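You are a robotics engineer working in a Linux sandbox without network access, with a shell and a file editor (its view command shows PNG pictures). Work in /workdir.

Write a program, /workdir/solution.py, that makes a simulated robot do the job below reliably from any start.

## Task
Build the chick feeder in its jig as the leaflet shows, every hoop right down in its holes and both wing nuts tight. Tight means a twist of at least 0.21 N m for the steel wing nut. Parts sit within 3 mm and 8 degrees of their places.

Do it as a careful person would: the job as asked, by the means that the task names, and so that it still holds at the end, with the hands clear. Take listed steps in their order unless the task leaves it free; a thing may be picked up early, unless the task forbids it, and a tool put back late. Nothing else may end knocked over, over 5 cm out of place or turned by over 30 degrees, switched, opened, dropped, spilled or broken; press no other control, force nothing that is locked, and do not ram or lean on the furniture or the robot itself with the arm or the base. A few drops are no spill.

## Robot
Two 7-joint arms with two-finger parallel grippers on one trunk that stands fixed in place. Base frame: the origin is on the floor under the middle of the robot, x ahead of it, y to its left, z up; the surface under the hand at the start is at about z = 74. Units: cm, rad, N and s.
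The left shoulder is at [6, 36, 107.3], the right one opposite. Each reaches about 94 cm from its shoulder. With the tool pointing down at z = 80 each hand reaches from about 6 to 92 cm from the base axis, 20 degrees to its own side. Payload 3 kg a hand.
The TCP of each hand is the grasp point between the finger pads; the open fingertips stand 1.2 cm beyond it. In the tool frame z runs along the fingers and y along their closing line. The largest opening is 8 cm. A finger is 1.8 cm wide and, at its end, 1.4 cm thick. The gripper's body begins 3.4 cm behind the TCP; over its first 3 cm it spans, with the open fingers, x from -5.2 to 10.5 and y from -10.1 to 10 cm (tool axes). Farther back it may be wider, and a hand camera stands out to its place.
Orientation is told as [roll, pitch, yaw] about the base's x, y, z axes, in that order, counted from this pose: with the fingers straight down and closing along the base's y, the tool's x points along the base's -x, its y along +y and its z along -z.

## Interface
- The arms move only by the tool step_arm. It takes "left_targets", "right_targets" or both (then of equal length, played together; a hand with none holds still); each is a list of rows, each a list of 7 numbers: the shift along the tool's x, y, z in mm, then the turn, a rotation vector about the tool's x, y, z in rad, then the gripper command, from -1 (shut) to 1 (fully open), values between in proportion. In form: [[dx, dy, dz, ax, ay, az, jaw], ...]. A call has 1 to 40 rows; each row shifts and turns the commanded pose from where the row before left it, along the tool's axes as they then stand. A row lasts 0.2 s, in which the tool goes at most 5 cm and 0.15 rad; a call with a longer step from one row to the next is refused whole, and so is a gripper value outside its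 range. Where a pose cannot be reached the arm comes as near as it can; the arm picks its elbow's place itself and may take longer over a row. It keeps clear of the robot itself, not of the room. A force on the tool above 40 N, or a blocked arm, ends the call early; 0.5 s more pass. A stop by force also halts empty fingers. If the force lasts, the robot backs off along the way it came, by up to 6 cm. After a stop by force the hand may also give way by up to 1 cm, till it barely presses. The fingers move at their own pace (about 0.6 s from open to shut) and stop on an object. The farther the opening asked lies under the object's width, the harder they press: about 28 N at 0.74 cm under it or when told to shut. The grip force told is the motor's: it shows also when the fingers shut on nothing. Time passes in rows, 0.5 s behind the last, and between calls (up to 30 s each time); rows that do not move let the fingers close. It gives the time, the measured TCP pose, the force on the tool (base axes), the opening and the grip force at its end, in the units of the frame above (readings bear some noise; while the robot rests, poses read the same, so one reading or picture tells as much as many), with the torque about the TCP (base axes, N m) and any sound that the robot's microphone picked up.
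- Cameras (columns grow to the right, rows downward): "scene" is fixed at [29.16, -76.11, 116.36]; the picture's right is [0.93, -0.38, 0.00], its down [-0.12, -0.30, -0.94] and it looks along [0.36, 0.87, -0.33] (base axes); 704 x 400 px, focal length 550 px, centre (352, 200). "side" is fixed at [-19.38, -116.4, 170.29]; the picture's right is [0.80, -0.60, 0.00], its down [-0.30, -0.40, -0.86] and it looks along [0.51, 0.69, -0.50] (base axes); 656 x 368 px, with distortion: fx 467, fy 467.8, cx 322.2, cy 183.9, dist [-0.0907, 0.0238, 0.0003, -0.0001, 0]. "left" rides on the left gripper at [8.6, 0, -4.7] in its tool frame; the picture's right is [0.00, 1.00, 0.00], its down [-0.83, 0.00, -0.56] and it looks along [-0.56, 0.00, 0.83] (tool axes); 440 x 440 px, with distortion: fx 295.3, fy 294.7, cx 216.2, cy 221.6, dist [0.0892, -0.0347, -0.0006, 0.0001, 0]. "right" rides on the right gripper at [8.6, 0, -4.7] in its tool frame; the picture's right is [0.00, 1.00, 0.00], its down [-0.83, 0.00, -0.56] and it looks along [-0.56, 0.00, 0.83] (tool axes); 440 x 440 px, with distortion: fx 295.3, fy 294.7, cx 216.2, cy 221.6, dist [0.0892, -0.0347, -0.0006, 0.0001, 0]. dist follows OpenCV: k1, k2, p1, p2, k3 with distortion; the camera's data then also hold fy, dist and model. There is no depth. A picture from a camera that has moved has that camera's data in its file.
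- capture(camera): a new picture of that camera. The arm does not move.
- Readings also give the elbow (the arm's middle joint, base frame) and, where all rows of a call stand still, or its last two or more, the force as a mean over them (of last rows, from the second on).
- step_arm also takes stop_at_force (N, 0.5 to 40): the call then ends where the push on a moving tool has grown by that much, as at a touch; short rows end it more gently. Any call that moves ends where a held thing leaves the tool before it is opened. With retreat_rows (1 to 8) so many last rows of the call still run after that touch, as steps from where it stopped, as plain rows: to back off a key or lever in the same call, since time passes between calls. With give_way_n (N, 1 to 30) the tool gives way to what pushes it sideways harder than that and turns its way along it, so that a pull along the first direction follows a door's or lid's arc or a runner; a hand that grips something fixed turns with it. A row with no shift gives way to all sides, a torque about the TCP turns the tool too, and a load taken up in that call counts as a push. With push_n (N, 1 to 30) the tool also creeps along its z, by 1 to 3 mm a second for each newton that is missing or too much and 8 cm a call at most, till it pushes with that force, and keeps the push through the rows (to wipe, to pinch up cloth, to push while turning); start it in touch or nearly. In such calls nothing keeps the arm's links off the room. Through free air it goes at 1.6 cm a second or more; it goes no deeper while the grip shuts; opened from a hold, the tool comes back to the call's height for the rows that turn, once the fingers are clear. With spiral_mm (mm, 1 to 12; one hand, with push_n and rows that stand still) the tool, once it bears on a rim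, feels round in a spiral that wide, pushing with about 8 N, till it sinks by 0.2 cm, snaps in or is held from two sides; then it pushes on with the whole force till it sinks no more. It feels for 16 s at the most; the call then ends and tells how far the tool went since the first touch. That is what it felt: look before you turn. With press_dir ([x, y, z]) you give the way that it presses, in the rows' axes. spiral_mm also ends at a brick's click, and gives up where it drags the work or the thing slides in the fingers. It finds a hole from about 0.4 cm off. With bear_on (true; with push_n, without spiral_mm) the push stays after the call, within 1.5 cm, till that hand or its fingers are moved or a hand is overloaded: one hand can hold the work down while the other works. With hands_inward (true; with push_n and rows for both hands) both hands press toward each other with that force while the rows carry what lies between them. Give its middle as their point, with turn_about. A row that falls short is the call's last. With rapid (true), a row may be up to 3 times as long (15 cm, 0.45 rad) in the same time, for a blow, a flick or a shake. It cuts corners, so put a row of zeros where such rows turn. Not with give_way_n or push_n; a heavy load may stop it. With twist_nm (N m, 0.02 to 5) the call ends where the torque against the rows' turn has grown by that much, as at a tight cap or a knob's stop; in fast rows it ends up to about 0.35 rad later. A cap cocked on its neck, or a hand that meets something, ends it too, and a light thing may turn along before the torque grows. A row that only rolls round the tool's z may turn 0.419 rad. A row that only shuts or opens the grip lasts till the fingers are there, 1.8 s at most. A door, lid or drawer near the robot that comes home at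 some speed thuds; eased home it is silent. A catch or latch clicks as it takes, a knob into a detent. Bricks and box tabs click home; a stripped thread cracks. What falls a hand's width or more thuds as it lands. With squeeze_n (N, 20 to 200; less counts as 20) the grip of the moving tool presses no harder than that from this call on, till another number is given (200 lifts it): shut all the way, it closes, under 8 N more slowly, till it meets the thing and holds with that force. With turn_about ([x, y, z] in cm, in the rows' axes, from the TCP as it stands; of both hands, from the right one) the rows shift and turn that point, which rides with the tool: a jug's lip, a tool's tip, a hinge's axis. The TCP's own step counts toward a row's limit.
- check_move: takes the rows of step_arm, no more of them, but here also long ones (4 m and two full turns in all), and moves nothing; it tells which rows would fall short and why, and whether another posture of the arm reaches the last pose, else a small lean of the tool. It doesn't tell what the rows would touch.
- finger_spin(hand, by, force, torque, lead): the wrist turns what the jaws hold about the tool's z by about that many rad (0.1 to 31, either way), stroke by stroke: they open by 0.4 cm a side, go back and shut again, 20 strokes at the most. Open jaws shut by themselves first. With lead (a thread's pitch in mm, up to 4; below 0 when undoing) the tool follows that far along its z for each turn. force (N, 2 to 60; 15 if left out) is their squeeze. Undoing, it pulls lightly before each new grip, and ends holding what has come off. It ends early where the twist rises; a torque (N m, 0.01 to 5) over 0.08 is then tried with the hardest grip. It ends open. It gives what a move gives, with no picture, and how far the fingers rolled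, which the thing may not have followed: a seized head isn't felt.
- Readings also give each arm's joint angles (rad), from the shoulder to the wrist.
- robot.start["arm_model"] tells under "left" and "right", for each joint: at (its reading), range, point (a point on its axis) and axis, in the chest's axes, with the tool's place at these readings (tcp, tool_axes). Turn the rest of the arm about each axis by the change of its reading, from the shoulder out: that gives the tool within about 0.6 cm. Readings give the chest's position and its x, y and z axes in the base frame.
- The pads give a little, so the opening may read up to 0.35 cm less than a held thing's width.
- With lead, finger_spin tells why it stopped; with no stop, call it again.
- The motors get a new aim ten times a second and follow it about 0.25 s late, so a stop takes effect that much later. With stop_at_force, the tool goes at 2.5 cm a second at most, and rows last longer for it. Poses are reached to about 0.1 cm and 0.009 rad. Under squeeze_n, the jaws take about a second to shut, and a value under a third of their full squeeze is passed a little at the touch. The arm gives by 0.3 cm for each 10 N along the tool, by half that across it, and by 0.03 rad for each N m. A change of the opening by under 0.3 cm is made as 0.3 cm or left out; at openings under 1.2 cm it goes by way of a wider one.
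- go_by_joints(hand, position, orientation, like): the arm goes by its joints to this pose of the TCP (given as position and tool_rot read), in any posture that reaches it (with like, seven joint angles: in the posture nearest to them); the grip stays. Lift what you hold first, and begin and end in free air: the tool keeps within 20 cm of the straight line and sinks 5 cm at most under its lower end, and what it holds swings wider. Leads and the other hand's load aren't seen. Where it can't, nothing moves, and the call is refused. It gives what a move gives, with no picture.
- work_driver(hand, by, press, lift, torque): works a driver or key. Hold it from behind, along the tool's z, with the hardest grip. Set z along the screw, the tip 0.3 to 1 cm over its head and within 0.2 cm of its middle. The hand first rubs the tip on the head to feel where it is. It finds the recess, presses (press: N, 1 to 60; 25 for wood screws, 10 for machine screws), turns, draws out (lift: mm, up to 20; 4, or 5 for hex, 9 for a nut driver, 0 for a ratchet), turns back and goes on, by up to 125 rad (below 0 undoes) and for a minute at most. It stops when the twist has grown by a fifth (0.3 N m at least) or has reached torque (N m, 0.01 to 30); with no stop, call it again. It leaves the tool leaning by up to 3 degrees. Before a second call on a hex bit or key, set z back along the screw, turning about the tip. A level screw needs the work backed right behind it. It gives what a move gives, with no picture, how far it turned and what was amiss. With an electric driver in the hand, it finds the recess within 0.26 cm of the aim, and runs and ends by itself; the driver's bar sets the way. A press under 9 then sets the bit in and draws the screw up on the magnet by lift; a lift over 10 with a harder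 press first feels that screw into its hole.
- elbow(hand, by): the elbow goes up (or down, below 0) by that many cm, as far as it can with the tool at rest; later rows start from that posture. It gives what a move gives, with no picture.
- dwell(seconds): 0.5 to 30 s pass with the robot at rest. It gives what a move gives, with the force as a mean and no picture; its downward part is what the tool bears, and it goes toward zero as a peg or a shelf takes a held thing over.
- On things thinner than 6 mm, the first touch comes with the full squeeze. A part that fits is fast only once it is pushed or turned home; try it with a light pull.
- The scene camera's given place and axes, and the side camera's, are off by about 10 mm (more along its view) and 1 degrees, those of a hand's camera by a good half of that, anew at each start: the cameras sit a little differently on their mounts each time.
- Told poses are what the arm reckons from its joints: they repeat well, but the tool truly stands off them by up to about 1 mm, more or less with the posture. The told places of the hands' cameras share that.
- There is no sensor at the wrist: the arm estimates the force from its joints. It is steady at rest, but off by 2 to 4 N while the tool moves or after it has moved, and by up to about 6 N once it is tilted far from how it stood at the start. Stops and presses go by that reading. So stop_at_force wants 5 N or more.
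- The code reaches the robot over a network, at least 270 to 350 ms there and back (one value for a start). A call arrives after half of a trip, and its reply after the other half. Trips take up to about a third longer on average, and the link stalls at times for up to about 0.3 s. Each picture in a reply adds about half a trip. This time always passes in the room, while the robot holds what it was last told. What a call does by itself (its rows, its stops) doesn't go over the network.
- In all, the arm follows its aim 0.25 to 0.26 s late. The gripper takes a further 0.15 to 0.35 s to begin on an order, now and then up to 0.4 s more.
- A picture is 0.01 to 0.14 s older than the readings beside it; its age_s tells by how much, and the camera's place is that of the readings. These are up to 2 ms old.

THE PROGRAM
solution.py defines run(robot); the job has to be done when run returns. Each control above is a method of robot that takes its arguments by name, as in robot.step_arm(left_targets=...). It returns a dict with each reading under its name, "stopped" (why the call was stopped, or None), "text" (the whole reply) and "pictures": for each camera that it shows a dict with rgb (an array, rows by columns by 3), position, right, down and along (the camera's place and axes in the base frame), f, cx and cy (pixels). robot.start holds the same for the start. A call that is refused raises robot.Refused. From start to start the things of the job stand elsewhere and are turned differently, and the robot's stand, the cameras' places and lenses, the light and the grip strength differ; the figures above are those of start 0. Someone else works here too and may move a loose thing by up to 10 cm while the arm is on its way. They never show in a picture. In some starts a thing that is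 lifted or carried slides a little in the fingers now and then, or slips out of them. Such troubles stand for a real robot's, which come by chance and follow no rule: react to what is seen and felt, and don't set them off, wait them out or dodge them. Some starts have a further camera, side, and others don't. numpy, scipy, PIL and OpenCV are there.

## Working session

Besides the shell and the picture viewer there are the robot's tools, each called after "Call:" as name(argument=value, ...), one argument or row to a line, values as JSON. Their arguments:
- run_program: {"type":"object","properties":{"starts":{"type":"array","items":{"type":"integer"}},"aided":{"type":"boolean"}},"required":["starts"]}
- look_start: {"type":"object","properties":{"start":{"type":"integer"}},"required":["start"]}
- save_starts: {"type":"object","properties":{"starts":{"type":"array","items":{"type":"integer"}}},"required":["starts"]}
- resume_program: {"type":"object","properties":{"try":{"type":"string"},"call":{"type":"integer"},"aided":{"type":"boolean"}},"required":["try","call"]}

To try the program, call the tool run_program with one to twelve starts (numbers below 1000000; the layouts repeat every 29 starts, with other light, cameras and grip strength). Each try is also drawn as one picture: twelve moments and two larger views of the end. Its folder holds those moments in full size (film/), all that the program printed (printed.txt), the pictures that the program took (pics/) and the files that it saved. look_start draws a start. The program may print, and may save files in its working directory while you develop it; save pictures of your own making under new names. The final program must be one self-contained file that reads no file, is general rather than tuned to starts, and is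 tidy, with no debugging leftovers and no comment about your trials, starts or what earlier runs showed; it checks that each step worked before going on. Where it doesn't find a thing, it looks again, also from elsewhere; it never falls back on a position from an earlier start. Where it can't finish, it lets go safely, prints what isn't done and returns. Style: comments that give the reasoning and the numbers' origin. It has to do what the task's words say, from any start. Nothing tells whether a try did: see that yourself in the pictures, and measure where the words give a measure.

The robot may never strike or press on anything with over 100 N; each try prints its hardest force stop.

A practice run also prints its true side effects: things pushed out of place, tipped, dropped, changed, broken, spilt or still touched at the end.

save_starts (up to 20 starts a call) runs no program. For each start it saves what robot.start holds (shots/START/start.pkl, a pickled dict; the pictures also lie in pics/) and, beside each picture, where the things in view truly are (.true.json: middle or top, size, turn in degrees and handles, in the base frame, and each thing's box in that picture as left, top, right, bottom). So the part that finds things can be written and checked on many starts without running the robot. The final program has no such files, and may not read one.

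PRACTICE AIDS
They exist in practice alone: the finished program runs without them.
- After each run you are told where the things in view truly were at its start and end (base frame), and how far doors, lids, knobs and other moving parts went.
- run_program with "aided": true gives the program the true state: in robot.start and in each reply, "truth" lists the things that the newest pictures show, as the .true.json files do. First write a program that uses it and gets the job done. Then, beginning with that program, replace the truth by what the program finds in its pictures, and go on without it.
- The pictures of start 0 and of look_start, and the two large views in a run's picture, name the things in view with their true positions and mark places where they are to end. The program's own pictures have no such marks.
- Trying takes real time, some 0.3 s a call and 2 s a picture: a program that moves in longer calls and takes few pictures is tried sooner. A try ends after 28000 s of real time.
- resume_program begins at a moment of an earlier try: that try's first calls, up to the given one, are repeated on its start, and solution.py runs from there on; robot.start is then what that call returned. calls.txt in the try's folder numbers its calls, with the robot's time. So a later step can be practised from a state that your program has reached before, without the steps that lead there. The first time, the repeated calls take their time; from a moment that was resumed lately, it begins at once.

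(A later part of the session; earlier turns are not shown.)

```bash
cd /workdir && ls && ls src dev && wc -l src/*.py
```

```text
__pycache__
dev
pics
runs
shots
solution.py
src
src_v1
start0
dev:
a.png
b.png
build.sh
cal5.py
cam.py
e1.py
e10.py
e11.py
e12.py
e13.py
e2.py
e3.py
e4.py
e5.py
e6.py
e7.py
e8.py
e9.py
harness.py
lib0.py
m0.png
m1.png
m10.pkl
meas.py
mont.py
nd.py
shape.py
show.py
sol.py
st.py
state.py
sv.py
t.py
truth.py
u.py
x5.npy

src:
10_base.py
20_view.py
25_edges.py
30_hand.py
35_parts.py
40_trough.py
50_bench.py
55_search.py
60_handle.py
70_nuts.py
90_run.py
  110 src/10_base.py
  116 src/20_view.py
  144 src/25_edges.py
  139 src/30_hand.py
  134 src/35_parts.py
  118 src/40_trough.py
  109 src/50_bench.py
  217 src/55_search.py
  317 src/60_handle.py
  127 src/70_nuts.py
   24 src/90_run.py
 1555 total
```

```bash
cd /workdir && cat src/10_base.py src/20_view.py src/30_hand.py
```

```text
"""Builds the chick feeder in its jig, in the leaflet's order: two partitions,
eight hoops, two fork brackets, two wing nuts, the spinner bar.

Everything is found with the hand cameras, which are first calibrated on the
trough's hole pattern.  Lengths are in cm and angles in degrees unless noted.
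The parts' sizes were measured in rectified close-ups; the hand's come from the
robot's description and from pictures of it.
"""
import functools
import itertools
from dataclasses import dataclass

import cv2
import numpy as np
from scipy.ndimage import map_coordinates
from scipy.optimize import least_squares, minimize
from scipy.spatial import cKDTree
from scipy.spatial.transform import Rotation

X, Y, Z = np.eye(3)
TOOL_DOWN = np.diag([-1.0, 1.0, -1.0])   # the tool's axes at roll = pitch = yaw = 0
CAMERA_AT = np.array([8.6, 0.0, -4.7])   # the hand camera, in the tool frame
CAMERA_ALONG = np.array([-0.5635, 0.0, 0.8261])
SHOULDER = {"left": np.array([6.0, 36.0, 107.3]), "right": np.array([6.0, -36.0, 107.3])}
BENCH = 74.0                             # as told; the trough's measured height refines it
FINGERTIP = 1.2                          # beyond the TCP


class Trouble(Exception):
    """A step did not work and cannot be mended."""


class Mishap(Exception):
    """A step went wrong in a way that another try may mend."""


class Dropped(Mishap):
    """A thing has slipped out of the jaws."""


# ------------------------------------------------------------------ geometry

def turn(axis, degrees):
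    return Rotation.from_rotvec(np.radians(degrees) * np.asarray(axis, float)).as_matrix()


def down(yaw=0.0, pitch=0.0, roll=0.0):
    """Tool axes for fingers down.  A positive pitch lifts the camera's side."""
    return turn(Z, yaw) @ turn(Y, pitch) @ turn(X, roll) @ TOOL_DOWN


def heading(degrees):
    return turn(Z, degrees) @ X


def bearing(v):
    return float(np.degrees(np.arctan2(v[1], v[0])))


def wrap(degrees, period=360.0):
    return (degrees + period / 2) % period - period / 2


def norm(v):
    return np.linalg.norm(v, axis=-1)


def at_height(p, z):
    return np.array([p[0], p[1], z], float)


def angle_between(a, b):
    return np.degrees(Rotation.from_matrix(a.T @ b).magnitude())


class Pose:
    """A rigid frame: origin p and axes R (as columns)."""

    def __init__(self, p, R=np.eye(3)):
        self.p, self.R = np.array(p, float), np.array(R, float)

    def __call__(self, points):
        return np.asarray(points, float) @ self.R.T + self.p

    def __matmul__(self, other):
        return Pose(self(other.p), self.R @ other.R)

    def inv(self):
        return Pose(-self.R.T @ self.p, self.R.T)

    def shifted(self, d):
        return Pose(self.p + d, self.R)

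    def turned(self, axis, degrees, about):
        R = turn(axis, degrees)
        return Pose(about + R @ (self.p - about), R @ self.R)

    def nudged(self, v):
        """Shifted by v[:3] and turned by the rotation vector v[3:] (rad), in its own axes."""
        return self @ Pose(v[:3], Rotation.from_rotvec(v[3:6]).as_matrix())

    @property
    def yaw(self):
        return bearing(self.R[:, 0])


def flat(p, yaw):
    return Pose(p, turn(Z, yaw))


# ------------------------------------------------------------------ pictures

class View:
    """One picture of a hand camera, with that camera's calibrated place."""

    def __init__(self, picture, mount, opening, hues):
        self.rgb = np.asarray(picture["rgb"])
        self.opening, self.hues = opening, hues
        u, _, vt = np.linalg.svd(np.column_stack([picture[k] for k in ("right", "down", "along")]))
        self.told = Pose(picture["position"], u @ vt)
        self.K = np.array([[picture["f"], 0, picture["cx"]],
                           [0, picture.get("fy", picture["f"]), picture["cy"]], [0, 0, 1.0]])
        self.dist = np.array(picture.get("dist", np.zeros(5)), float)
        self.cam = self.told.nudged(mount)
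        # Logarithms make contrasts the same in light and shade; the 12 keeps
        # the grain of the darkest parts down.
        self.logs = np.log(self.rgb.astype(np.float32) + 12)
        self.bright = self.logs.mean(2)

    def gradients(self):
        """The change per pixel, across and down, of brightness and of two hues, as shares of the brightness."""
        red, green, blue = cv2.split(self.rgb.astype(np.float32))
        light = (red + green + blue) / 3
        level = cv2.GaussianBlur(light, (0, 0), 2.0) + 12
        # Shadows and grain change the brightness alone, so the hues count more.
        hues = [(one - other) / (cv2.GaussianBlur(light, (0, 0), 0.7) + 12) for one, other in ((red, blue), (red, green))]
        hues = cv2.GaussianBlur(np.dstack(hues), (0, 0), 0.9)
        light = cv2.GaussianBlur(light, (0, 0), 0.6)
        return [np.dstack([cv2.Sobel(light, -1, i, j) / level, cv2.Sobel(hues, -1, i, j) * np.float32([1.5, 0.7])]) / 8
                for i, j in ((1, 0), (0, 1))]

    def hue(self):
        """Log red over blue and log red over green."""
        logs = np.log(cv2.GaussianBlur(self.rgb.astype(np.float32), (0, 0), 0.8) + 12)
        return logs[..., :1] - logs[..., [2, 1]]

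    def material(self, name):
        """From -1 to 1: how much each pixel looks like a material.  Warmth is 0 for steel and 1 for the bench."""
        steel, bench = self.hues
        warmth = (self.hue[..., 0] - steel[0]) / (bench[0] - steel[0])
        red = (self.hue[..., 1] - bench[1] - 0.25) / 0.1
        likeness = {"steel": (0.55 - warmth) / 0.2, "paper": (0.65 - warmth) / 0.15, "red": red,
                    "pine": np.minimum((warmth - 1.33) / 0.2, -red)}[name]
        return np.clip(likeness, -1, 1).astype(np.float32)

    def project(self, points):
        q = (np.asarray(points, float) - self.cam.p) @ self.cam.R
        depth = np.maximum(q[..., 2], 1e-3)
        x, y = np.clip(q[..., 0] / depth, -1.3, 1.3), np.clip(q[..., 1] / depth, -1.3, 1.3)
        r2, (k1, k2, p1, p2, k3) = x * x + y * y, self.dist
        gain = 1 + r2 * (k1 + r2 * (k2 + r2 * k3))
        u = x * gain + 2 * p1 * x * y + p2 * (r2 + 2 * x * x)
        v = y * gain + p1 * (r2 + 2 * y * y) + 2 * p2 * x * y
        return np.stack([self.K[0, 0] * u + self.K[0, 2], self.K[1, 1] * v + self.K[1, 2]], -1)

    def on_level(self, pixels, z):
        """Where the pixels' rays meet the height z."""
        pixels = np.asarray(pixels, float)
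        xy = cv2.undistortPoints(pixels.reshape(-1, 1, 2), self.K, self.dist).reshape(-1, 2)
        rays = np.c_[xy, np.ones(len(xy))] @ self.cam.R.T
        points = self.cam.p + rays * ((z - self.cam.p[2]) / np.minimum(rays[:, 2], -1e-3))[:, None]
        return points.reshape(pixels.shape[:-1] + (3,))

    def shows(self, pixels, border=4, fingers=True):
        """True for pixels in the picture and not behind the hand's own fingers."""
        u, v = pixels[..., 0], pixels[..., 1]
        rows, columns = self.bright.shape
        inside = (u > border) & (u < columns - border) & (v > border) & (v < rows - border)
        # The fingers fill the rows from 305 down.  Their inner edges lie 26 px
        # from the middle column per cm of half opening; 14 px covers the mount's error.
        between = np.abs(u - self.K[0, 2]) < 13 * self.opening - 14
        return inside & ((v < 305) | between | (not fingers))

    def sample(self, image, points):
        uv = self.project(points).astype(np.float32)
        return cv2.remap(image, uv[..., 0], uv[..., 1], cv2.INTER_LINEAR, borderMode=cv2.BORDER_REPLICATE)


def patch(pose, half_x, half_y, step):
    """A grid of points in a pose's xy plane, indexed [x, y]."""
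    nx, ny = int(round(half_x / step)), int(round(half_y / step))
    x, y = np.meshgrid(np.arange(-nx, nx + 1) * step, np.arange(-ny, ny + 1) * step, indexing="ij")
    return pose(np.stack([x, y, 0 * x], -1))


def dark_dots(view, z, diameter):
    """Places at the height z of round spots that are darker than all around them."""
    distance = norm(view.on_level(view.K[:2, 2], z) - view.cam.p)
    sigma = float(np.clip(0.33 * diameter * view.K[0, 0] / distance, 1.0, 4.0))
    g = cv2.GaussianBlur(view.bright, (0, 0), sigma)
    xx, yy, xy = (cv2.Sobel(g, cv2.CV_32F, i, j, ksize=3) / 4 for i, j in ((2, 0), (0, 2), (1, 1)))
    # The Hessian's smaller eigenvalue is large for a dot and near zero for a line.
    strength = ((xx + yy) / 2 - np.hypot((xx - yy) / 2, xy)) * sigma ** 2
    peaks = (strength == cv2.dilate(strength, np.ones((5, 5)))) & (strength > 0.02)
    pixels = np.argwhere(peaks)[np.argsort(-strength[peaks])][:, ::-1].astype(float)
    pixels = pixels[view.shows(pixels)][:150]
    return view.on_level(pixels, z) if len(pixels) else np.zeros((0, 3))


def dot_centre(view, guess, diameter):
    """The centroid of a dark round spot near a place, or None if there is none."""
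    place = np.array(guess, float)
    for _ in range(4):
        grid = patch(Pose(place), 1.1 * diameter, 1.1 * diameter, diameter / 16)
        radius = norm(grid - place) / diameter
        level = np.exp(view.sample(view.bright, grid))
        around, core = np.median(level[(radius > 0.85) & (radius < 1.05)]), np.percentile(level[radius < 0.6], 10)
        if core > 0.8 * around:
            return None
        # Clipped, so that light that falls into part of a hole does not pull the centroid.
        weight = np.clip((0.87 * around - level) / (0.87 * around - max(core, 0.55 * around)), 0, 1) * (radius < 0.92)
        place = (grid * weight[..., None]).sum((0, 1)) / weight.sum()
    return place if norm(place - guess) < 0.7 * diameter else None

# ------------------------------------------------------------------ the arms

class Hand:
    """One arm.  Rows continue from the commanded pose, so that is tracked as `aim`."""

    def __init__(self, robot, side):
        self.robot, self.side = robot, side
        self.sign = 1 if side == "left" else -1
        self.mount = np.zeros(6)         # the camera's true place in its told frame
        self.trough = None               # as this arm reckons; the arms differ by up to 1 mm
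        self.hues = None                 # of steel and of the bench, in this camera's colour cast
        self.read(robot.start)
        self.aim, self.jaw = self.pose, 8.0
        self.held, self.hold = None, None   # a thing, and its pose in the tool frame

    def read(self, reply):
        self.reply = reply
        rotation = Rotation.from_euler("xyz", reply[self.side + "_tool_rot"]).as_matrix()
        self.pose = Pose(reply[self.side + "_position"], rotation @ TOOL_DOWN)
        self.joints = np.array(reply[self.side + "_joint angles"])
        self.force = np.array(reply[self.side + "_ft_force"])
        self.moment = np.array(reply[self.side + "_moment"])
        self.opening = reply[self.side + "_opening"]

    def rows(self, path, start):
        rows = []
        for pose in path:
            step = start.inv() @ pose
            rows.append([*map(float, step.p * 10), *map(float, Rotation.from_matrix(step.R).as_rotvec()),
                         float(np.clip(self.jaw / 4 - 1, -1, 1))])
            start = pose
        return rows

    def follow(self, path, **options):
        """Plays a list of poses, one a row.  Returns why it was stopped, or None."""
        for first in range(0, len(path), 40):
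            part, start = path[first:first + 40], self.aim
            self.read(self.robot.step_arm(**{self.side + "_targets": self.rows(part, start)}, **options))
            self.aim = part[-1]
            if self.held and self.jaw == 0 and (self.opening < 0.04 or "left the tool" in (self.reply["stopped"] or "")):
                thing, self.held, self.aim = self.held, None, self.pose
                thing.pose = self.pose @ self.hold
                raise Dropped(f"the {thing.name} slipped out of the jaws")
            if self.reply["stopped"]:
                self.aim = self.pose
                return self.reply["stopped"]
            if norm(self.pose.p - self.aim.p) > 1.0:
                self.aim = self.pose
                return "out of reach"
            if not options and norm(start.p - self.aim.p) > 0.15:
                # The commanded pose creeps, and each move scatters by 0.3 mm: so trust each reading in part.
                off = self.aim.inv() @ self.pose
                self.aim = self.aim.nudged(0.4 * np.r_[off.p, Rotation.from_matrix(off.R).as_rotvec()])
        return None

    def line(self, goal, step=4.0, start=None, twist=8.0):
        """Poses along the straight way to a goal; a row may go 5 cm and 8.6 degrees."""
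        start = start or self.aim
        spin = Rotation.from_matrix(start.R.T @ goal.R).as_rotvec()
        n = max(1, int(np.ceil(max(norm(goal.p - start.p) / step, np.degrees(norm(spin)) / twist) - 1e-6)))
        return [Pose(start.p + (goal.p - start.p) * i / n, start.R @ Rotation.from_rotvec(spin * i / n).as_matrix())
                for i in range(1, n + 1)]

    def move(self, goal, step=4.0, **options):
        return self.follow(self.line(goal, step), **options)

    def swing(self, goal, start=None):
        """Like line(), but turning about the vertical the way that the wrist's range allows."""
        start = start or self.aim
        (yaw0, lean0), (yaw1, lean1) = self.split(start), self.split(goal)
        tilt = Rotation.from_matrix(lean0.T @ lean1).as_rotvec()
        n = max(1, int(np.ceil(max(norm(goal.p - start.p) / 4, (abs(yaw1 - yaw0) + np.degrees(norm(tilt))) / 8))))
        return [Pose(start.p + (goal.p - start.p) * t,
                     turn(Z, yaw0 + (yaw1 - yaw0) * t) @ lean0 @ Rotation.from_rotvec(tilt * t).as_matrix())
                for t in np.arange(1, n + 1) / n]

    def split(self, pose):
        """A tool's yaw, unwrapped about the middle of the wrist's range, and the lean that is left."""
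        yaw = bearing(pose.R[:, 1]) - 90
        middle = self.middle_yaw(pose.p)
        return middle + wrap(yaw - middle), turn(Z, -yaw) @ pose.R

    def middle_yaw(self, p):
        # The last joint's range is centred 45 degrees off the arm's own bearing.
        return bearing(p - SHOULDER[self.side]) - 45 * self.sign

    def slack(self, pose):
        """How far the arm stays short of its full stretch, or the wrist of its stop (a cm for 5 degrees)."""
        # From the arm's model: the last joint sits 21 cm behind the TCP and 8.8 cm off the wrist,
        # and the wrist is at most 71.9 cm from the shoulder.
        x, y, z = pose.inv()(SHOULDER[self.side])
        stretch = 71.9 - np.hypot(np.hypot(x, y) - 8.8, z + 21)
        return min(stretch, (160 - abs(self.split(pose)[0] - self.middle_yaw(pose.p))) / 5)

    @property
    def twisted(self):
        """With the wrist near the shoulder's axis, the first and third joints wind up against each other."""
        return abs(self.joints[2]) > 1.0

    def untwist(self):
        """Back to the posture with the elbow straight up; for free air only."""
        like = [float(np.radians(bearing(self.pose.p - SHOULDER[self.side]))), -0.3, 0.0, 2.5, 0.0, 1.0, 0.0]
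        try:
            self.read(self.robot.go_by_joints(hand=self.side, position=self.reply[self.side + "_position"],
                                              orientation=self.reply[self.side + "_tool_rot"], like=like))
        except self.robot.Refused as refusal:
            print(f"the {self.side} arm keeps its posture: {refusal}")
        self.aim = self.pose

    def press(self, goal, force, step=0.1):
        """Goes slowly to a goal and stops at a touch.  At 0.5 cm/s the arm's lag adds some 6 N."""
        return self.follow(self.line(goal, step), stop_at_force=force)

    def grip(self, opening):
        self.jaw = opening
        return self.follow([self.aim])

    def settle(self, goal, back=Z):
        """Arrives within about 0.5 mm.  The arm ignores steps under 1 mm, so it comes in by 2.5 mm steps."""
        for _ in range(3):
            stopped = self.follow(self.line(goal.shifted(0.5 * back), 1.0) + [goal.shifted(0.25 * back), goal])
            if stopped or (norm(self.pose.p - goal.p) < 0.08 and angle_between(self.pose.R, goal.R) < 0.4):
                break
        return stopped

    def solids(self):
        return [(self.pose, low, high) for low, high, _ in zip(*hand_boxes(self.opening))]

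    def look(self):
        picture = self.robot.capture(camera=self.side)["pictures"][self.side]
        return View(picture, self.mount, self.opening, self.hues)


def viewpoint(target, distance, yaw=0.0, pitch=0.0):
    """The tool pose from which the hand camera looks at a target."""
    R = down(yaw, pitch)
    return Pose(target - R @ (CAMERA_ALONG * distance + CAMERA_AT), R)
```

```bash
cd /workdir && cat src/25_edges.py src/35_parts.py src/40_trough.py
```

```text
# ------------------------------------------------- fitting outlines to pictures

class Outline:
    """A part's edges as rows of: point, direction, the normals of the two faces that meet, radius.

    A radius marks the axis of a wire or pin, which shows as a pair of edges.
    """

    def __init__(self, *parts):
        self.rows = np.vstack([part.rows if isinstance(part, Outline) else part for part in parts])
        self.points, self.radius = self.rows[:, :3], self.rows[:, 12]

    def placed(self, pose):
        turned = (self.rows[:, :12].reshape(-1, 4, 3) @ pose.R.T).reshape(-1, 12)
        turned[:, :3] += pose.p
        return Outline(np.c_[turned, self.radius])

    def where(self, keep):
        return Outline(self.rows[keep])


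def edge(a, b, faces=((0, 0, 0), (0, 0, 0)), radius=0.0, spacing=0.25):
    a, b = np.array(a, float), np.array(b, float)
    n = max(1, int(round(norm(b - a) / spacing)))
    points = a + (b - a) * (np.arange(n)[:, None] + 0.5) / n
    return Outline(np.c_[points, np.tile(np.r_[(b - a) / norm(b - a), faces[0], faces[1], radius], (n, 1))])


def prism(corners, through, spacing=0.25, ribs=True):
    """The outline of a flat polygon drawn out along a vector."""
    corners, through = np.array(corners, float), np.array(through, float)
    ahead, cap = np.roll(corners, -1, axis=0), through / norm(through)
    sides = np.cross(ahead - corners, cap) * np.sign(np.cross(corners, ahead).sum(0) @ cap)
    sides /= norm(sides)[:, None]
    edges = []
    for i, (a, b) in enumerate(zip(corners, ahead)):
        edges += [edge(a, b, (sides[i], -cap), 0, spacing), edge(a + through, b + through, (sides[i], cap), 0, spacing)]
        if ribs:
            edges.append(edge(a, a + through, (sides[i - 1], sides[i]), 0, spacing))
    return Outline(*edges)


def cuboid(low, high, spacing=0.25):
    (x0, y0, z0), (x1, y1, z1) = low, high
    return prism([[x0, y0, z0], [x1, y0, z0], [x1, y1, z0], [x0, y1, z0]], (z1 - z0) * Z, spacing)


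def hidden(points, eye, boxes):
    """True for points that lie behind one of some boxes (pose, low corner, high corner)."""
    covered = np.zeros(len(points), bool)
    for pose, low, high in boxes:
        start, end = pose.inv()(eye), pose.inv()(points)
        way = np.where(np.abs(end - start) < 1e-9, 1e-9, end - start)
        t0, t1 = (np.add(low, 0.02) - start) / way, (np.subtract(high, 0.02) - start) / way
        enter, leave = np.minimum(t0, t1).max(1), np.maximum(t0, t1).min(1)
        covered |= (enter < leave) & (enter < 1 - 0.05 / norm(way)) & (enter > 0)
    return covered


def edge_profiles(view, outline, reach, boxes=(), anywhere=False):
    """Edge strength across a placed outline's visible points, in half pixels up to a reach.

    Returns the points' indices, their pixels, the normals there, the offsets and the strengths.
    """
    points, along, to_eye = outline.points, outline.rows[:, 3:6], view.cam.p - outline.points
    facing = np.maximum((outline.rows[:, 6:9] * to_eye).sum(1), (outline.rows[:, 9:12] * to_eye).sum(1))
    pixels = view.project(points)
    tangent = view.project(points + 0.02 * along) - pixels
    scale = view.K[0, 0] / np.maximum(-to_eye @ view.cam.R[:, 2], 1)
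    # An edge that runs toward the camera is only a spot in the picture.
    good = (facing >= 0) & (norm(tangent) > 0.004 * scale) & view.shows(pixels, fingers=not anywhere)
    surface = points + to_eye * (outline.radius / norm(to_eye))[:, None] * 1.5
    good[good] = ~hidden(surface[good], view.cam.p, boxes)
    index = np.flatnonzero(good)
    offsets = np.arange(-2 * reach, 2 * reach + 1) / 2
    if not len(index):
        return index, pixels[index], pixels[index], offsets, np.zeros((0, len(offsets)))
    pixels, tangent = pixels[index], tangent[index] / norm(tangent[index])[:, None]
    normal = tangent[:, ::-1] * [1, -1]
    across = np.cross(along[index], to_eye[index])
    across *= (outline.radius[index] / norm(across))[:, None]
    width = np.abs(((view.project(points[index] + across) - pixels) * normal).sum(1))

    def strength(shift):
        uv = (pixels[:, None] + (offsets + shift[:, None])[..., None] * normal[:, None]).astype(np.float32)
        gx, gy = (cv2.remap(g, uv[..., 0], uv[..., 1], cv2.INTER_LINEAR) for g in view.gradients)
        return np.maximum(norm(gx * normal[:, None, :1] + gy * normal[:, None, 1:])
                          - 0.7 * norm(gx * tangent[:, None, :1] + gy * tangent[:, None, 1:]), 0)

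    strengths = np.sqrt(strength(-width) * strength(width)) if width.any() else strength(width)
    return index, pixels, normal, offsets, strengths


def match_edges(view, outline, reach, boxes=(), anywhere=False):
    """For a placed outline's points: indices, the nearest clear edge's pixel, normal, and weight."""
    index, pixels, normal, offsets, strengths = edge_profiles(view, outline, reach, boxes, anywhere)
    left, middle, right = strengths[:, :-2], strengths[:, 1:-1], strengths[:, 2:]
    # Saturated, so that a highlight does not outweigh the true edge beside it.
    merit = np.tanh(middle / 0.12) * np.exp(-(offsets[1:-1] / reach) ** 2) * ((middle >= left) & (middle > right))
    rows, best = np.arange(len(index)), merit.argmax(1)
    a, b, c = left[rows, best], middle[rows, best], right[rows, best]
    shift = offsets[1:-1][best] + 0.25 * (a - c) / np.minimum(a - 2 * b + c, -1e-9)
    weight = np.where((merit[rows, best] > 0) & (b > 0.015), np.tanh(b / 0.06), 0)
    return index, pixels + np.clip(shift, -reach, reach)[:, None] * normal, normal, weight


def support(views, outline, boxes=(), reach=1):
    """The share of a placed outline's visible points that lie within some pixels of an edge, and their number."""
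    hits = np.concatenate([np.tanh(edge_profiles(view, outline, reach, boxes)[4].max(1) / (0.04 + 0.02 * reach))
                           for view in views])
    return (float(hits.mean()) if len(hits) else 0.0), len(hits)


def fit_outline(views, outline, place, spread, reaches=(6, 4, 2, 2), boxes=lambda pose: ()):
    """Lays an outline on the pictures' edges.

    place(v) is the pose for the free values v, which start at zero; spread tells how
    far each may well be off.  Returns the pose and the support that it finds.
    """
    v = np.zeros(len(spread))
    for reach in reaches:
        pose = place(v)
        matches = [match_edges(view, outline.placed(pose), reach, boxes(pose)) for view in views]

        def errors(v):
            points = place(v)(outline.points)
            return np.concatenate([((view.project(points[index]) - pixels) * normal).sum(1) * np.sqrt(weight)
                                   for view, (index, pixels, normal, weight) in zip(views, matches)])

        for _ in range(4):
            error = errors(v)
            slopes = np.column_stack([(errors(v + 1e-3 * step) - error) / 1e-3 for step in np.diag(spread)])
            trust = 1 / (1 + (error / (0.25 * reach)) ** 2)
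            v = v - spread * np.linalg.solve((slopes.T * trust) @ slopes + np.eye(len(v)),
                                             (slopes.T * trust) @ error + v / spread)
    pose = place(v)
    return pose, support(views, outline.placed(pose), boxes(pose))[0]


def sliding(pose):
    """For fit_outline: a thing that stands on a level and may lie shifted and turned."""
    return lambda v: flat(pose.p + [v[0], v[1], 0], v[2]) @ Pose([0, 0, 0], pose.R)


# ----------------------------------------------------------------- the parts

def box_corners(low, high):
    pick = np.array(list(itertools.product((False, True), repeat=3)))
    return np.where(pick, high[:, None], low[:, None])


class Part:
    """A shape: its outline for the cameras, and boxes (low, high) and their surface points for planning."""

    def __init__(self, outline, boxes, opaque=True, pieces=None):
        self.outline, self.opaque = outline, opaque
        self.boxes = np.array(boxes, float)
        self.pieces = pieces or list(box_corners(self.boxes[:, 0], self.boxes[:, 1]))   # convex, for its silhouette
        clouds = []
        for low, high in self.boxes:
            axes = [np.linspace(a, b, int(np.ceil((b - a) / 0.7)) + 1) for a, b in zip(low, high)]
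            grid = np.stack(np.meshgrid(*axes), -1).reshape(-1, 3)
            clouds.append(grid[((grid == low) | (grid == high)).any(1)])
        self.cloud = np.vstack(clouds)

    def solids(self, pose):
        return [(pose, low, high) for low, high in self.boxes] if self.opaque else []


def solid(*boxes):
    return Part(Outline(*(cuboid(low, high) for low, high in boxes)), boxes)


def ring(centre, radius, faces, pieces=12):
    corners = [centre + radius * heading(360 * i / pieces) for i in range(pieces + 1)]
    return Outline(*(edge(a, b, faces((a + b) / 2 - centre)) for a, b in zip(corners, corners[1:])))


# Partition: origin in the middle of its top edge, x along that edge.
PARTITION_HEIGHT = 4.8
PARTITION = solid(([-2.7, -0.08, -PARTITION_HEIGHT], [2.7, 0.08, 0]))
# Its block: origin on the bench, x across the two slots.
BLOCK = solid(([-4, -3.5, 0], [4, 3.5, 2]))
BLOCK_PLACES = [flat([x, 0, 5.6], 90) for x in (-2, 2)]

# Hoop: origin on the wire's axis in the middle of its flat top, x toward a leg.
HOOP_LEG, HOOP_DROP = 3.45, 5.6
HOOP_BENDS = [[-HOOP_LEG, 0, -HOOP_DROP], [-HOOP_LEG, 0, -1.98], [-1.33, 0, 0],
              [1.33, 0, 0], [HOOP_LEG, 0, -1.98], [HOOP_LEG, 0, -HOOP_DROP]]
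HOOP_WIRE = Outline(*(edge(a, b, radius=0.15) for a, b in zip(HOOP_BENDS, HOOP_BENDS[1:])))
HOOP_TIPS = Outline(*(edge([3.59 * k, -0.06, -HOOP_DROP], [3.59 * k, 0.06, -HOOP_DROP], (k * X, k * X), spacing=0.02)
                      for k in (-1, 1)))
HOOP = Part(Outline(HOOP_WIRE, HOOP_TIPS), [(p - 0.13, p + 0.13) for p in HOOP_WIRE.points[::3]], opaque=False)
# Their rack: origin on the bench, x along the row.
RACK = solid(([-13, -4.75, 0], [13, 4.75, 1.8]))
RACK_PLACES = [flat([(i - 3.5) * 3.2, 0, 6.2], 90) for i in range(8)]

# Bracket: origin under its hole, x away from the upright.
UPRIGHT, SLOT_BOTTOM, BRACKET_HEIGHT = -4.17, 10.9, 12.4
FORK = [[2, 0.2], [2, 11], [1.15, BRACKET_HEIGHT], [0.5, BRACKET_HEIGHT], [0.28, 11.9], [0.28, SLOT_BOTTOM]]
BRACKET = Part(Outline(prism([[UPRIGHT - 0.1, k * y, z] for k in (1, -1) for y, z in FORK[::k]], 0.2 * X, ribs=False),
                       cuboid([UPRIGHT - 0.1, -2, 0], [1.83, 2, 0.2]), ring(0.2 * Z, 0.35, lambda out: (Z, Z))),
               [([UPRIGHT - 0.1, -2, 0], [1.83, 2, 0.2]), ([UPRIGHT - 0.1, -2, 0], [UPRIGHT + 0.1, 2, SLOT_BOTTOM]),
                ([UPRIGHT - 0.1, -1.5, SLOT_BOTTOM], [UPRIGHT + 0.1, -0.4, BRACKET_HEIGHT]),
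                ([UPRIGHT - 0.1, 0.4, SLOT_BOTTOM], [UPRIGHT + 0.1, 1.5, BRACKET_HEIGHT])])

# Bar: origin in its middle, x along it.
BAR_HALF, PIN_RADIUS = 0.85, 0.2
BAR = Part(Outline(cuboid([-12, -BAR_HALF, -BAR_HALF], [12, BAR_HALF, BAR_HALF], 0.3),
                   *(edge([12.1 * k, 0, 0], [13.3 * k, 0, 0], radius=PIN_RADIUS) for k in (-1, 1))),
           [([-12, -BAR_HALF, -BAR_HALF], [12, BAR_HALF, BAR_HALF]), ([-13.4, -0.1, -0.1], [13.4, 0.1, 0.1])])

# Wing nut: origin in the middle of its base, x along the wings.
NUT_RADIUS, NUT_BODY, NUT_HEIGHT, WING_REACH, WING_LEVEL = 0.7, 0.97, 2.0, 1.54, 1.3
WING = np.array([[0.68, 0, 0.33], [1.2, 0, 0.55], [WING_REACH, 0, WING_LEVEL], [1.47, 0, 1.8], [1.3, 0, 1.98],
                 [0.84, 0, 1.92], [0.55, 0, NUT_BODY]])
WINGS = [prism(WING * [k, 1, 1] - 0.13 * Y, 0.26 * Y, 0.15, ribs=False) for k in (-1, 1)]
NUT_RIMS = Outline(ring(0 * Z, NUT_RADIUS, lambda out: (out, -Z), 20), ring(NUT_BODY * Z, NUT_RADIUS, lambda out: (out, Z), 20))
NUT = Part(Outline(*(wing.where(np.abs(wing.points[:, 0]) + wing.points[:, 2].clip(NUT_BODY) > NUT_RADIUS + NUT_BODY) for wing in WINGS),
                   NUT_RIMS, ring(0 * Z, 0.31, lambda out: (-Z, -Z)), ring(NUT_BODY * Z, 0.31, lambda out: (Z, Z)),
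                   edge(0.05 * Z, 0.9 * Z, radius=NUT_RADIUS, spacing=0.12)),
           [([-0.62, -0.3, 0], [0.62, 0.3, NUT_BODY]), ([-0.3, -0.62, 0], [0.3, 0.62, NUT_BODY]),
            ([0.8, -0.13, 0.65], [1.4, 0.13, 1.9]), ([-1.4, -0.13, 0.65], [-0.8, 0.13, 1.9])],
           pieces=[NUT_RIMS.points] + [wing.points for wing in WINGS])
NUT_SPOT = solid(([-1.7, -1.7, 0], [1.7, 1.7, NUT_HEIGHT]))   # a nut that has not been seen closely yet

# Leaflet: an A3 sheet that leans back; origin in the middle of its lower edge, x along it, z up the sheet.
LEAFLET_LEAN = 27.0
LEAFLET = Part(Outline(edge([-21, 0, 0], [21, 0, 0], spacing=0.6),
                       *(edge([x, 0, 0], [x, 0, 20], spacing=0.6) for x in (-21, 21))),
               [([-21, 0, 0], [21, 0.2, 29.7])])

# Trough in its jig: origin in the middle at the rim's height, x along it to the robot's left.
RIM = 5.35                               # above the bench
FLOOR, END_PLATE, STUD_TOP = -3.68, -3.85, -2.15
GUIDE, STUD = 5.6, 16.55
HOLE_PITCH, HOLE_SPAN, HOLE_DIAMETER = 2.8, 6.9, 0.45
HOLES = np.array([[(i - 3.5) * HOLE_PITCH, side * HOLE_SPAN / 2, 0] for i in range(8) for side in (-1, 1)])
TROUGH_HALF = Outline(edge([-11.8, 4.137, 0], [11.8, 4.137, 0], (Z, Y), spacing=0.5),
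                      edge([-11.8, 2.785, 0], [11.8, 2.785, 0], (Z, -Y), spacing=0.5),
                      edge([12.01, -2.5, 0], [12.01, 2.5, 0], (Z, -X)), edge([12.18, -3.9, 0], [12.18, 3.9, 0], (Z, X)),
                      edge([18.98, -4.7, END_PLATE], [18.98, 4.7, END_PLATE], (Z, Z)),
                      *(edge([13, y, END_PLATE], [18.7, y, END_PLATE], (Z, Z)) for y in (-4.99, 4.99)),
                      edge([STUD, 0, -3.5], [STUD, 0, -2.3], radius=0.3, spacing=0.1),
                      *(ring(hole, 0.24, lambda out: (Z, Z), 8) for hole in HOLES[::2]))
TROUGH_BOXES = [([-12.1, 2.85, FLOOR], [12.1, 4.1, 0]), ([12.04, -4.1, FLOOR], [12.17, 4.1, 0]),
                ([-20.6, 5.1, -RIM], [20.6, 6.6, -3.15]), ([19.1, -6.6, -RIM], [20.6, 6.6, -3.15]),
                ([0, -6.6, -RIM], [20.6, 6.6, -4.0])]
TROUGH = Part(Outline(TROUGH_HALF, TROUGH_HALF.placed(flat([0, 0, 0], 180))),
              TROUGH_BOXES + [([-x1, -y1, z0], [-x0, -y0, z1]) for (x0, y0, z0), (x1, y1, z1) in TROUGH_BOXES])


PARTS = {"partition": PARTITION, "block": BLOCK, "hoop": HOOP, "rack": RACK, "bracket": BRACKET,
         "nut": NUT, "bar": BAR, "leaflet": LEAFLET}
STOCK = {"block": ("partition", BLOCK_PLACES), "rack": ("hoop", RACK_PLACES)}


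def hand_boxes(opening):
    """The hand in its tool frame: boxes, and the room that each should keep around it."""
    half = opening / 2
    boxes = [([-0.9, half, -0.6], [0.9, half + 1.4, FINGERTIP], 0.12),
             ([-1.1, half + 0.1, -3.4], [1.1, half + 2.5, -0.6], 0.15)]
    boxes += [([x0, -y1, z0], [x1, -y0, z1], room) for (x0, y0, z0), (x1, y1, z1), room in boxes]
    boxes += [([-2.2, -10.2, -6], [2.2, 10.2, -3.4], 0.5), ([-3.0, -10.2, -11], [3.0, 10.2, -6], 0.5),   # body
              ([-5.2, -2.2, -8.7], [-2.8, 2.2, -4.4], 0.4),                                              # box on its back
              ([8.2, -1.5, -7], [10.3, 1.5, -3.7], 0.4), ([2, -1.5, -10], [11.3, 1.5, -5.2], 0.4),       # camera, stalk
              ([-4.5, -8, -17], [8, 8, -11], 0.6), ([-8, -8, -28], [8, 8, -17], 1.0)]                    # wrist
    return [np.array(column, float) for column in zip(*boxes)]


def box_gaps(points, low, high):
    """For each box, its distance from the nearest of some points; negative if one is inside."""
    if not len(points):
        return np.full(len(low), np.inf)
    out = np.maximum(low[:, None] - points, points - high[:, None])
    return (norm(np.maximum(out, 0)) + np.minimum(out.max(2), 0)).min(1)

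# ------------------------------------------------ calibrating on the trough

# The dark side of the two shut pads, in the tool frame.
SHUT_PADS = Outline(*(edge([0.9, y, -0.35], [0.9, y, 0.85], spacing=0.1) for y in (-0.821, 0.821)),
                    *(edge([0.9, -0.65, z], [0.9, 0.65, z], spacing=0.1) for z in (1.022, -0.488)))


def see_holes(view, trough):
    """Pairs (index, pixel) of the rim's holes that show near where a trough pose puts them."""
    found = []
    for i, place in enumerate(trough(HOLES)):
        if view.shows(view.project(place), 8):
            centre = dot_centre(view, place, HOLE_DIAMETER)
            if centre is not None:
                found.append((i, view.project(centre)))
    return found


def search_trough(view, rim_z):
    """Looks for the hole pattern anywhere in a picture; returns a rough pose and the holes seen."""
    dots = dark_dots(view, rim_z, HOLE_DIAMETER)
    if len(dots) < 13:
        return None, []
    tree, design, best = cKDTree(dots), np.c_[HOLES[:, :2], np.ones(16)], (13, None, None, None)
    # Any two dots may be the end holes of a row.  The camera is not calibrated yet,
    # so the scale may be 10 % off, and an affine map takes up the skew.
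    for a, b in np.argwhere(np.abs(norm(dots[:, None] - dots[None]) / (7 * HOLE_PITCH) - 1) < 0.1):
        along = (dots[b] - dots[a]) / (7 * HOLE_PITCH)
        places = dots[a] + (HOLES - HOLES[0])[:, :2] @ [along, np.cross(Z, along)]
        for reach in (0.7, 0.35, 0.25):
            gap, index = tree.query(places)
            near = gap < reach
            if near.sum() < 11:
                break
            affine = np.linalg.lstsq(design[near], dots[index[near]], rcond=None)[0]
            places = design @ affine
        else:
            score = np.sum(1 - gap[near])
            if score > best[0] and np.sum(near[:2]) and np.sum(near[-2:]):
                best = (score, affine, near, index)
    _, affine, near, index = best
    if affine is None:
        return None, []
    order = np.arange(16) if affine[0, 1] > 0 else np.arange(16)[::-1]
    seen = [(order[i], dot_centre(view, dots[index[i]], HOLE_DIAMETER)) for i in np.flatnonzero(near)]
    return flat(affine[2], bearing(affine[0]) % 180), [(i, view.project(c)) for i, c in seen if c is not None]


def fit_mount(sightings, trough, pads=None):
    """Fits the trough's pose and the camera's mount to holes seen from several sides.

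    pads: a picture, the pads' edge points in it and what match_edges found for them.
    """
    def errors(v):
        holes = flat(v[:3], v[3])(HOLES)
        out = [v[4:7] / 3, v[7:] / 0.06]   # a weak pull toward the told mount
        for view, seen in sightings:
            view.cam = view.told.nudged(v[4:])
            out.append((view.project(holes[[i for i, _ in seen]]) - [uv for _, uv in seen]).ravel())
        if pads:
            view, points, (index, pixels, normal, weight) = pads
            out.append(2 * weight * ((view.project(points[index]) - pixels) * normal).sum(1))
        return np.concatenate(out)

    fit = least_squares(errors, np.r_[trough.p, trough.yaw, np.zeros(6)], loss="soft_l1", f_scale=0.4, x_scale="jac")
    return flat(fit.x[:3], fit.x[3]), fit.x[4:], np.median(np.abs(errors(fit.x)[6:]))


def find_trough(hand):
    """A rough pose, from pictures taken ever farther from the middle of the bench."""
    for x, y in ((62, -7), (62, 8), (62, -22), (50, -7), (70, -7), (55, 22), (55, -36)):
        hand.follow(hand.swing(viewpoint(np.array([x, y, BENCH + RIM]), 33, 0, 15)))
        trough, _ = search_trough(hand.look(), BENCH + RIM)
        if trough is not None:
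            return trough
    raise Trouble("the trough was not found")


def calibrate(hand, trough):
    """Finds the hand camera's true mount, which may be 1.5 cm and a degree off the told one."""
    hand.jaw = 0.0
    shots = []
    # Turns tell where the camera sits, shifts how it is turned: along, distance, yaw, pitch.
    for along, distance, yaw, pitch in ((0, 24, -70, 10), (0, 21, 0, 15), (9, 22, 0, 12), (-9, 22, 0, 12),
                                        (0, 28, 25, 0), (0, 24, 80, 15), (0, 25, 140, 20)):
        hand.follow(hand.swing(viewpoint(trough([along, 0, 0]), distance, -hand.sign * yaw, pitch)))
        shots.append((hand.look(), hand.pose))
    found = [(view, *search_trough(view, trough.p[2])) for view, _ in shots]
    found = [(view, pose, seen) for view, pose, seen in found if seen]
    if len(found) < 3:
        raise Trouble("the trough's holes do not show well enough to calibrate on")
    trough, mount, _ = fit_mount([(view, seen) for view, _, seen in found], found[0][1])
    for reach in (7, 3):
        for view, _ in shots:
            view.cam = view.told.nudged(mount)
        sightings = [(view, see_holes(view, trough)) for view, _ in shots]
        sightings = [(view, seen) for view, seen in sightings if seen]
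        # The shut pads tie the camera to the true fingers, whatever the joints tell.
        view, tool = next((view, tool) for view, tool in shots[1:] if view in dict(sightings))
        pads = SHUT_PADS.placed(tool)
        trough, mount, error = fit_mount(sightings, trough, (view, pads.points, match_edges(view, pads, reach, anywhere=True)))
    if error > 0.5:
        raise Trouble("the camera's calibration does not fit")
    hand.trough, hand.mount = trough, mount
    # The colour cast differs between cameras: take the hues of the trough's floor and of the bench around the jig.
    around = patch(Pose([0, 0, -RIM]), 24, 16, 0.5)
    areas = patch(Pose([0, 0, FLOOR]), 11, 2, 0.5), around[np.abs(around[..., 1]) > 8][None]
    hand.hues = [np.median(np.vstack([view.sample(view.hue, trough(area))[view.shows(view.project(trough(area)))]
                                      for view, _ in shots]), axis=0) for area in areas]


def locate_trough(views, trough, blockers=()):
    """The trough's pose in close pictures, or None.  It has 2 mm of play in its jig."""
    place = lambda v: flat(trough.p + v[:3], trough.yaw + v[3])
    pose, share = fit_outline(views, TROUGH.outline, place, np.array([0.2, 0.2, 0.03, 0.5]), (5, 3, 2, 1.5),
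                              lambda pose: TROUGH.solids(pose) + list(blockers))
    return pose if share > 0.5 else None
```

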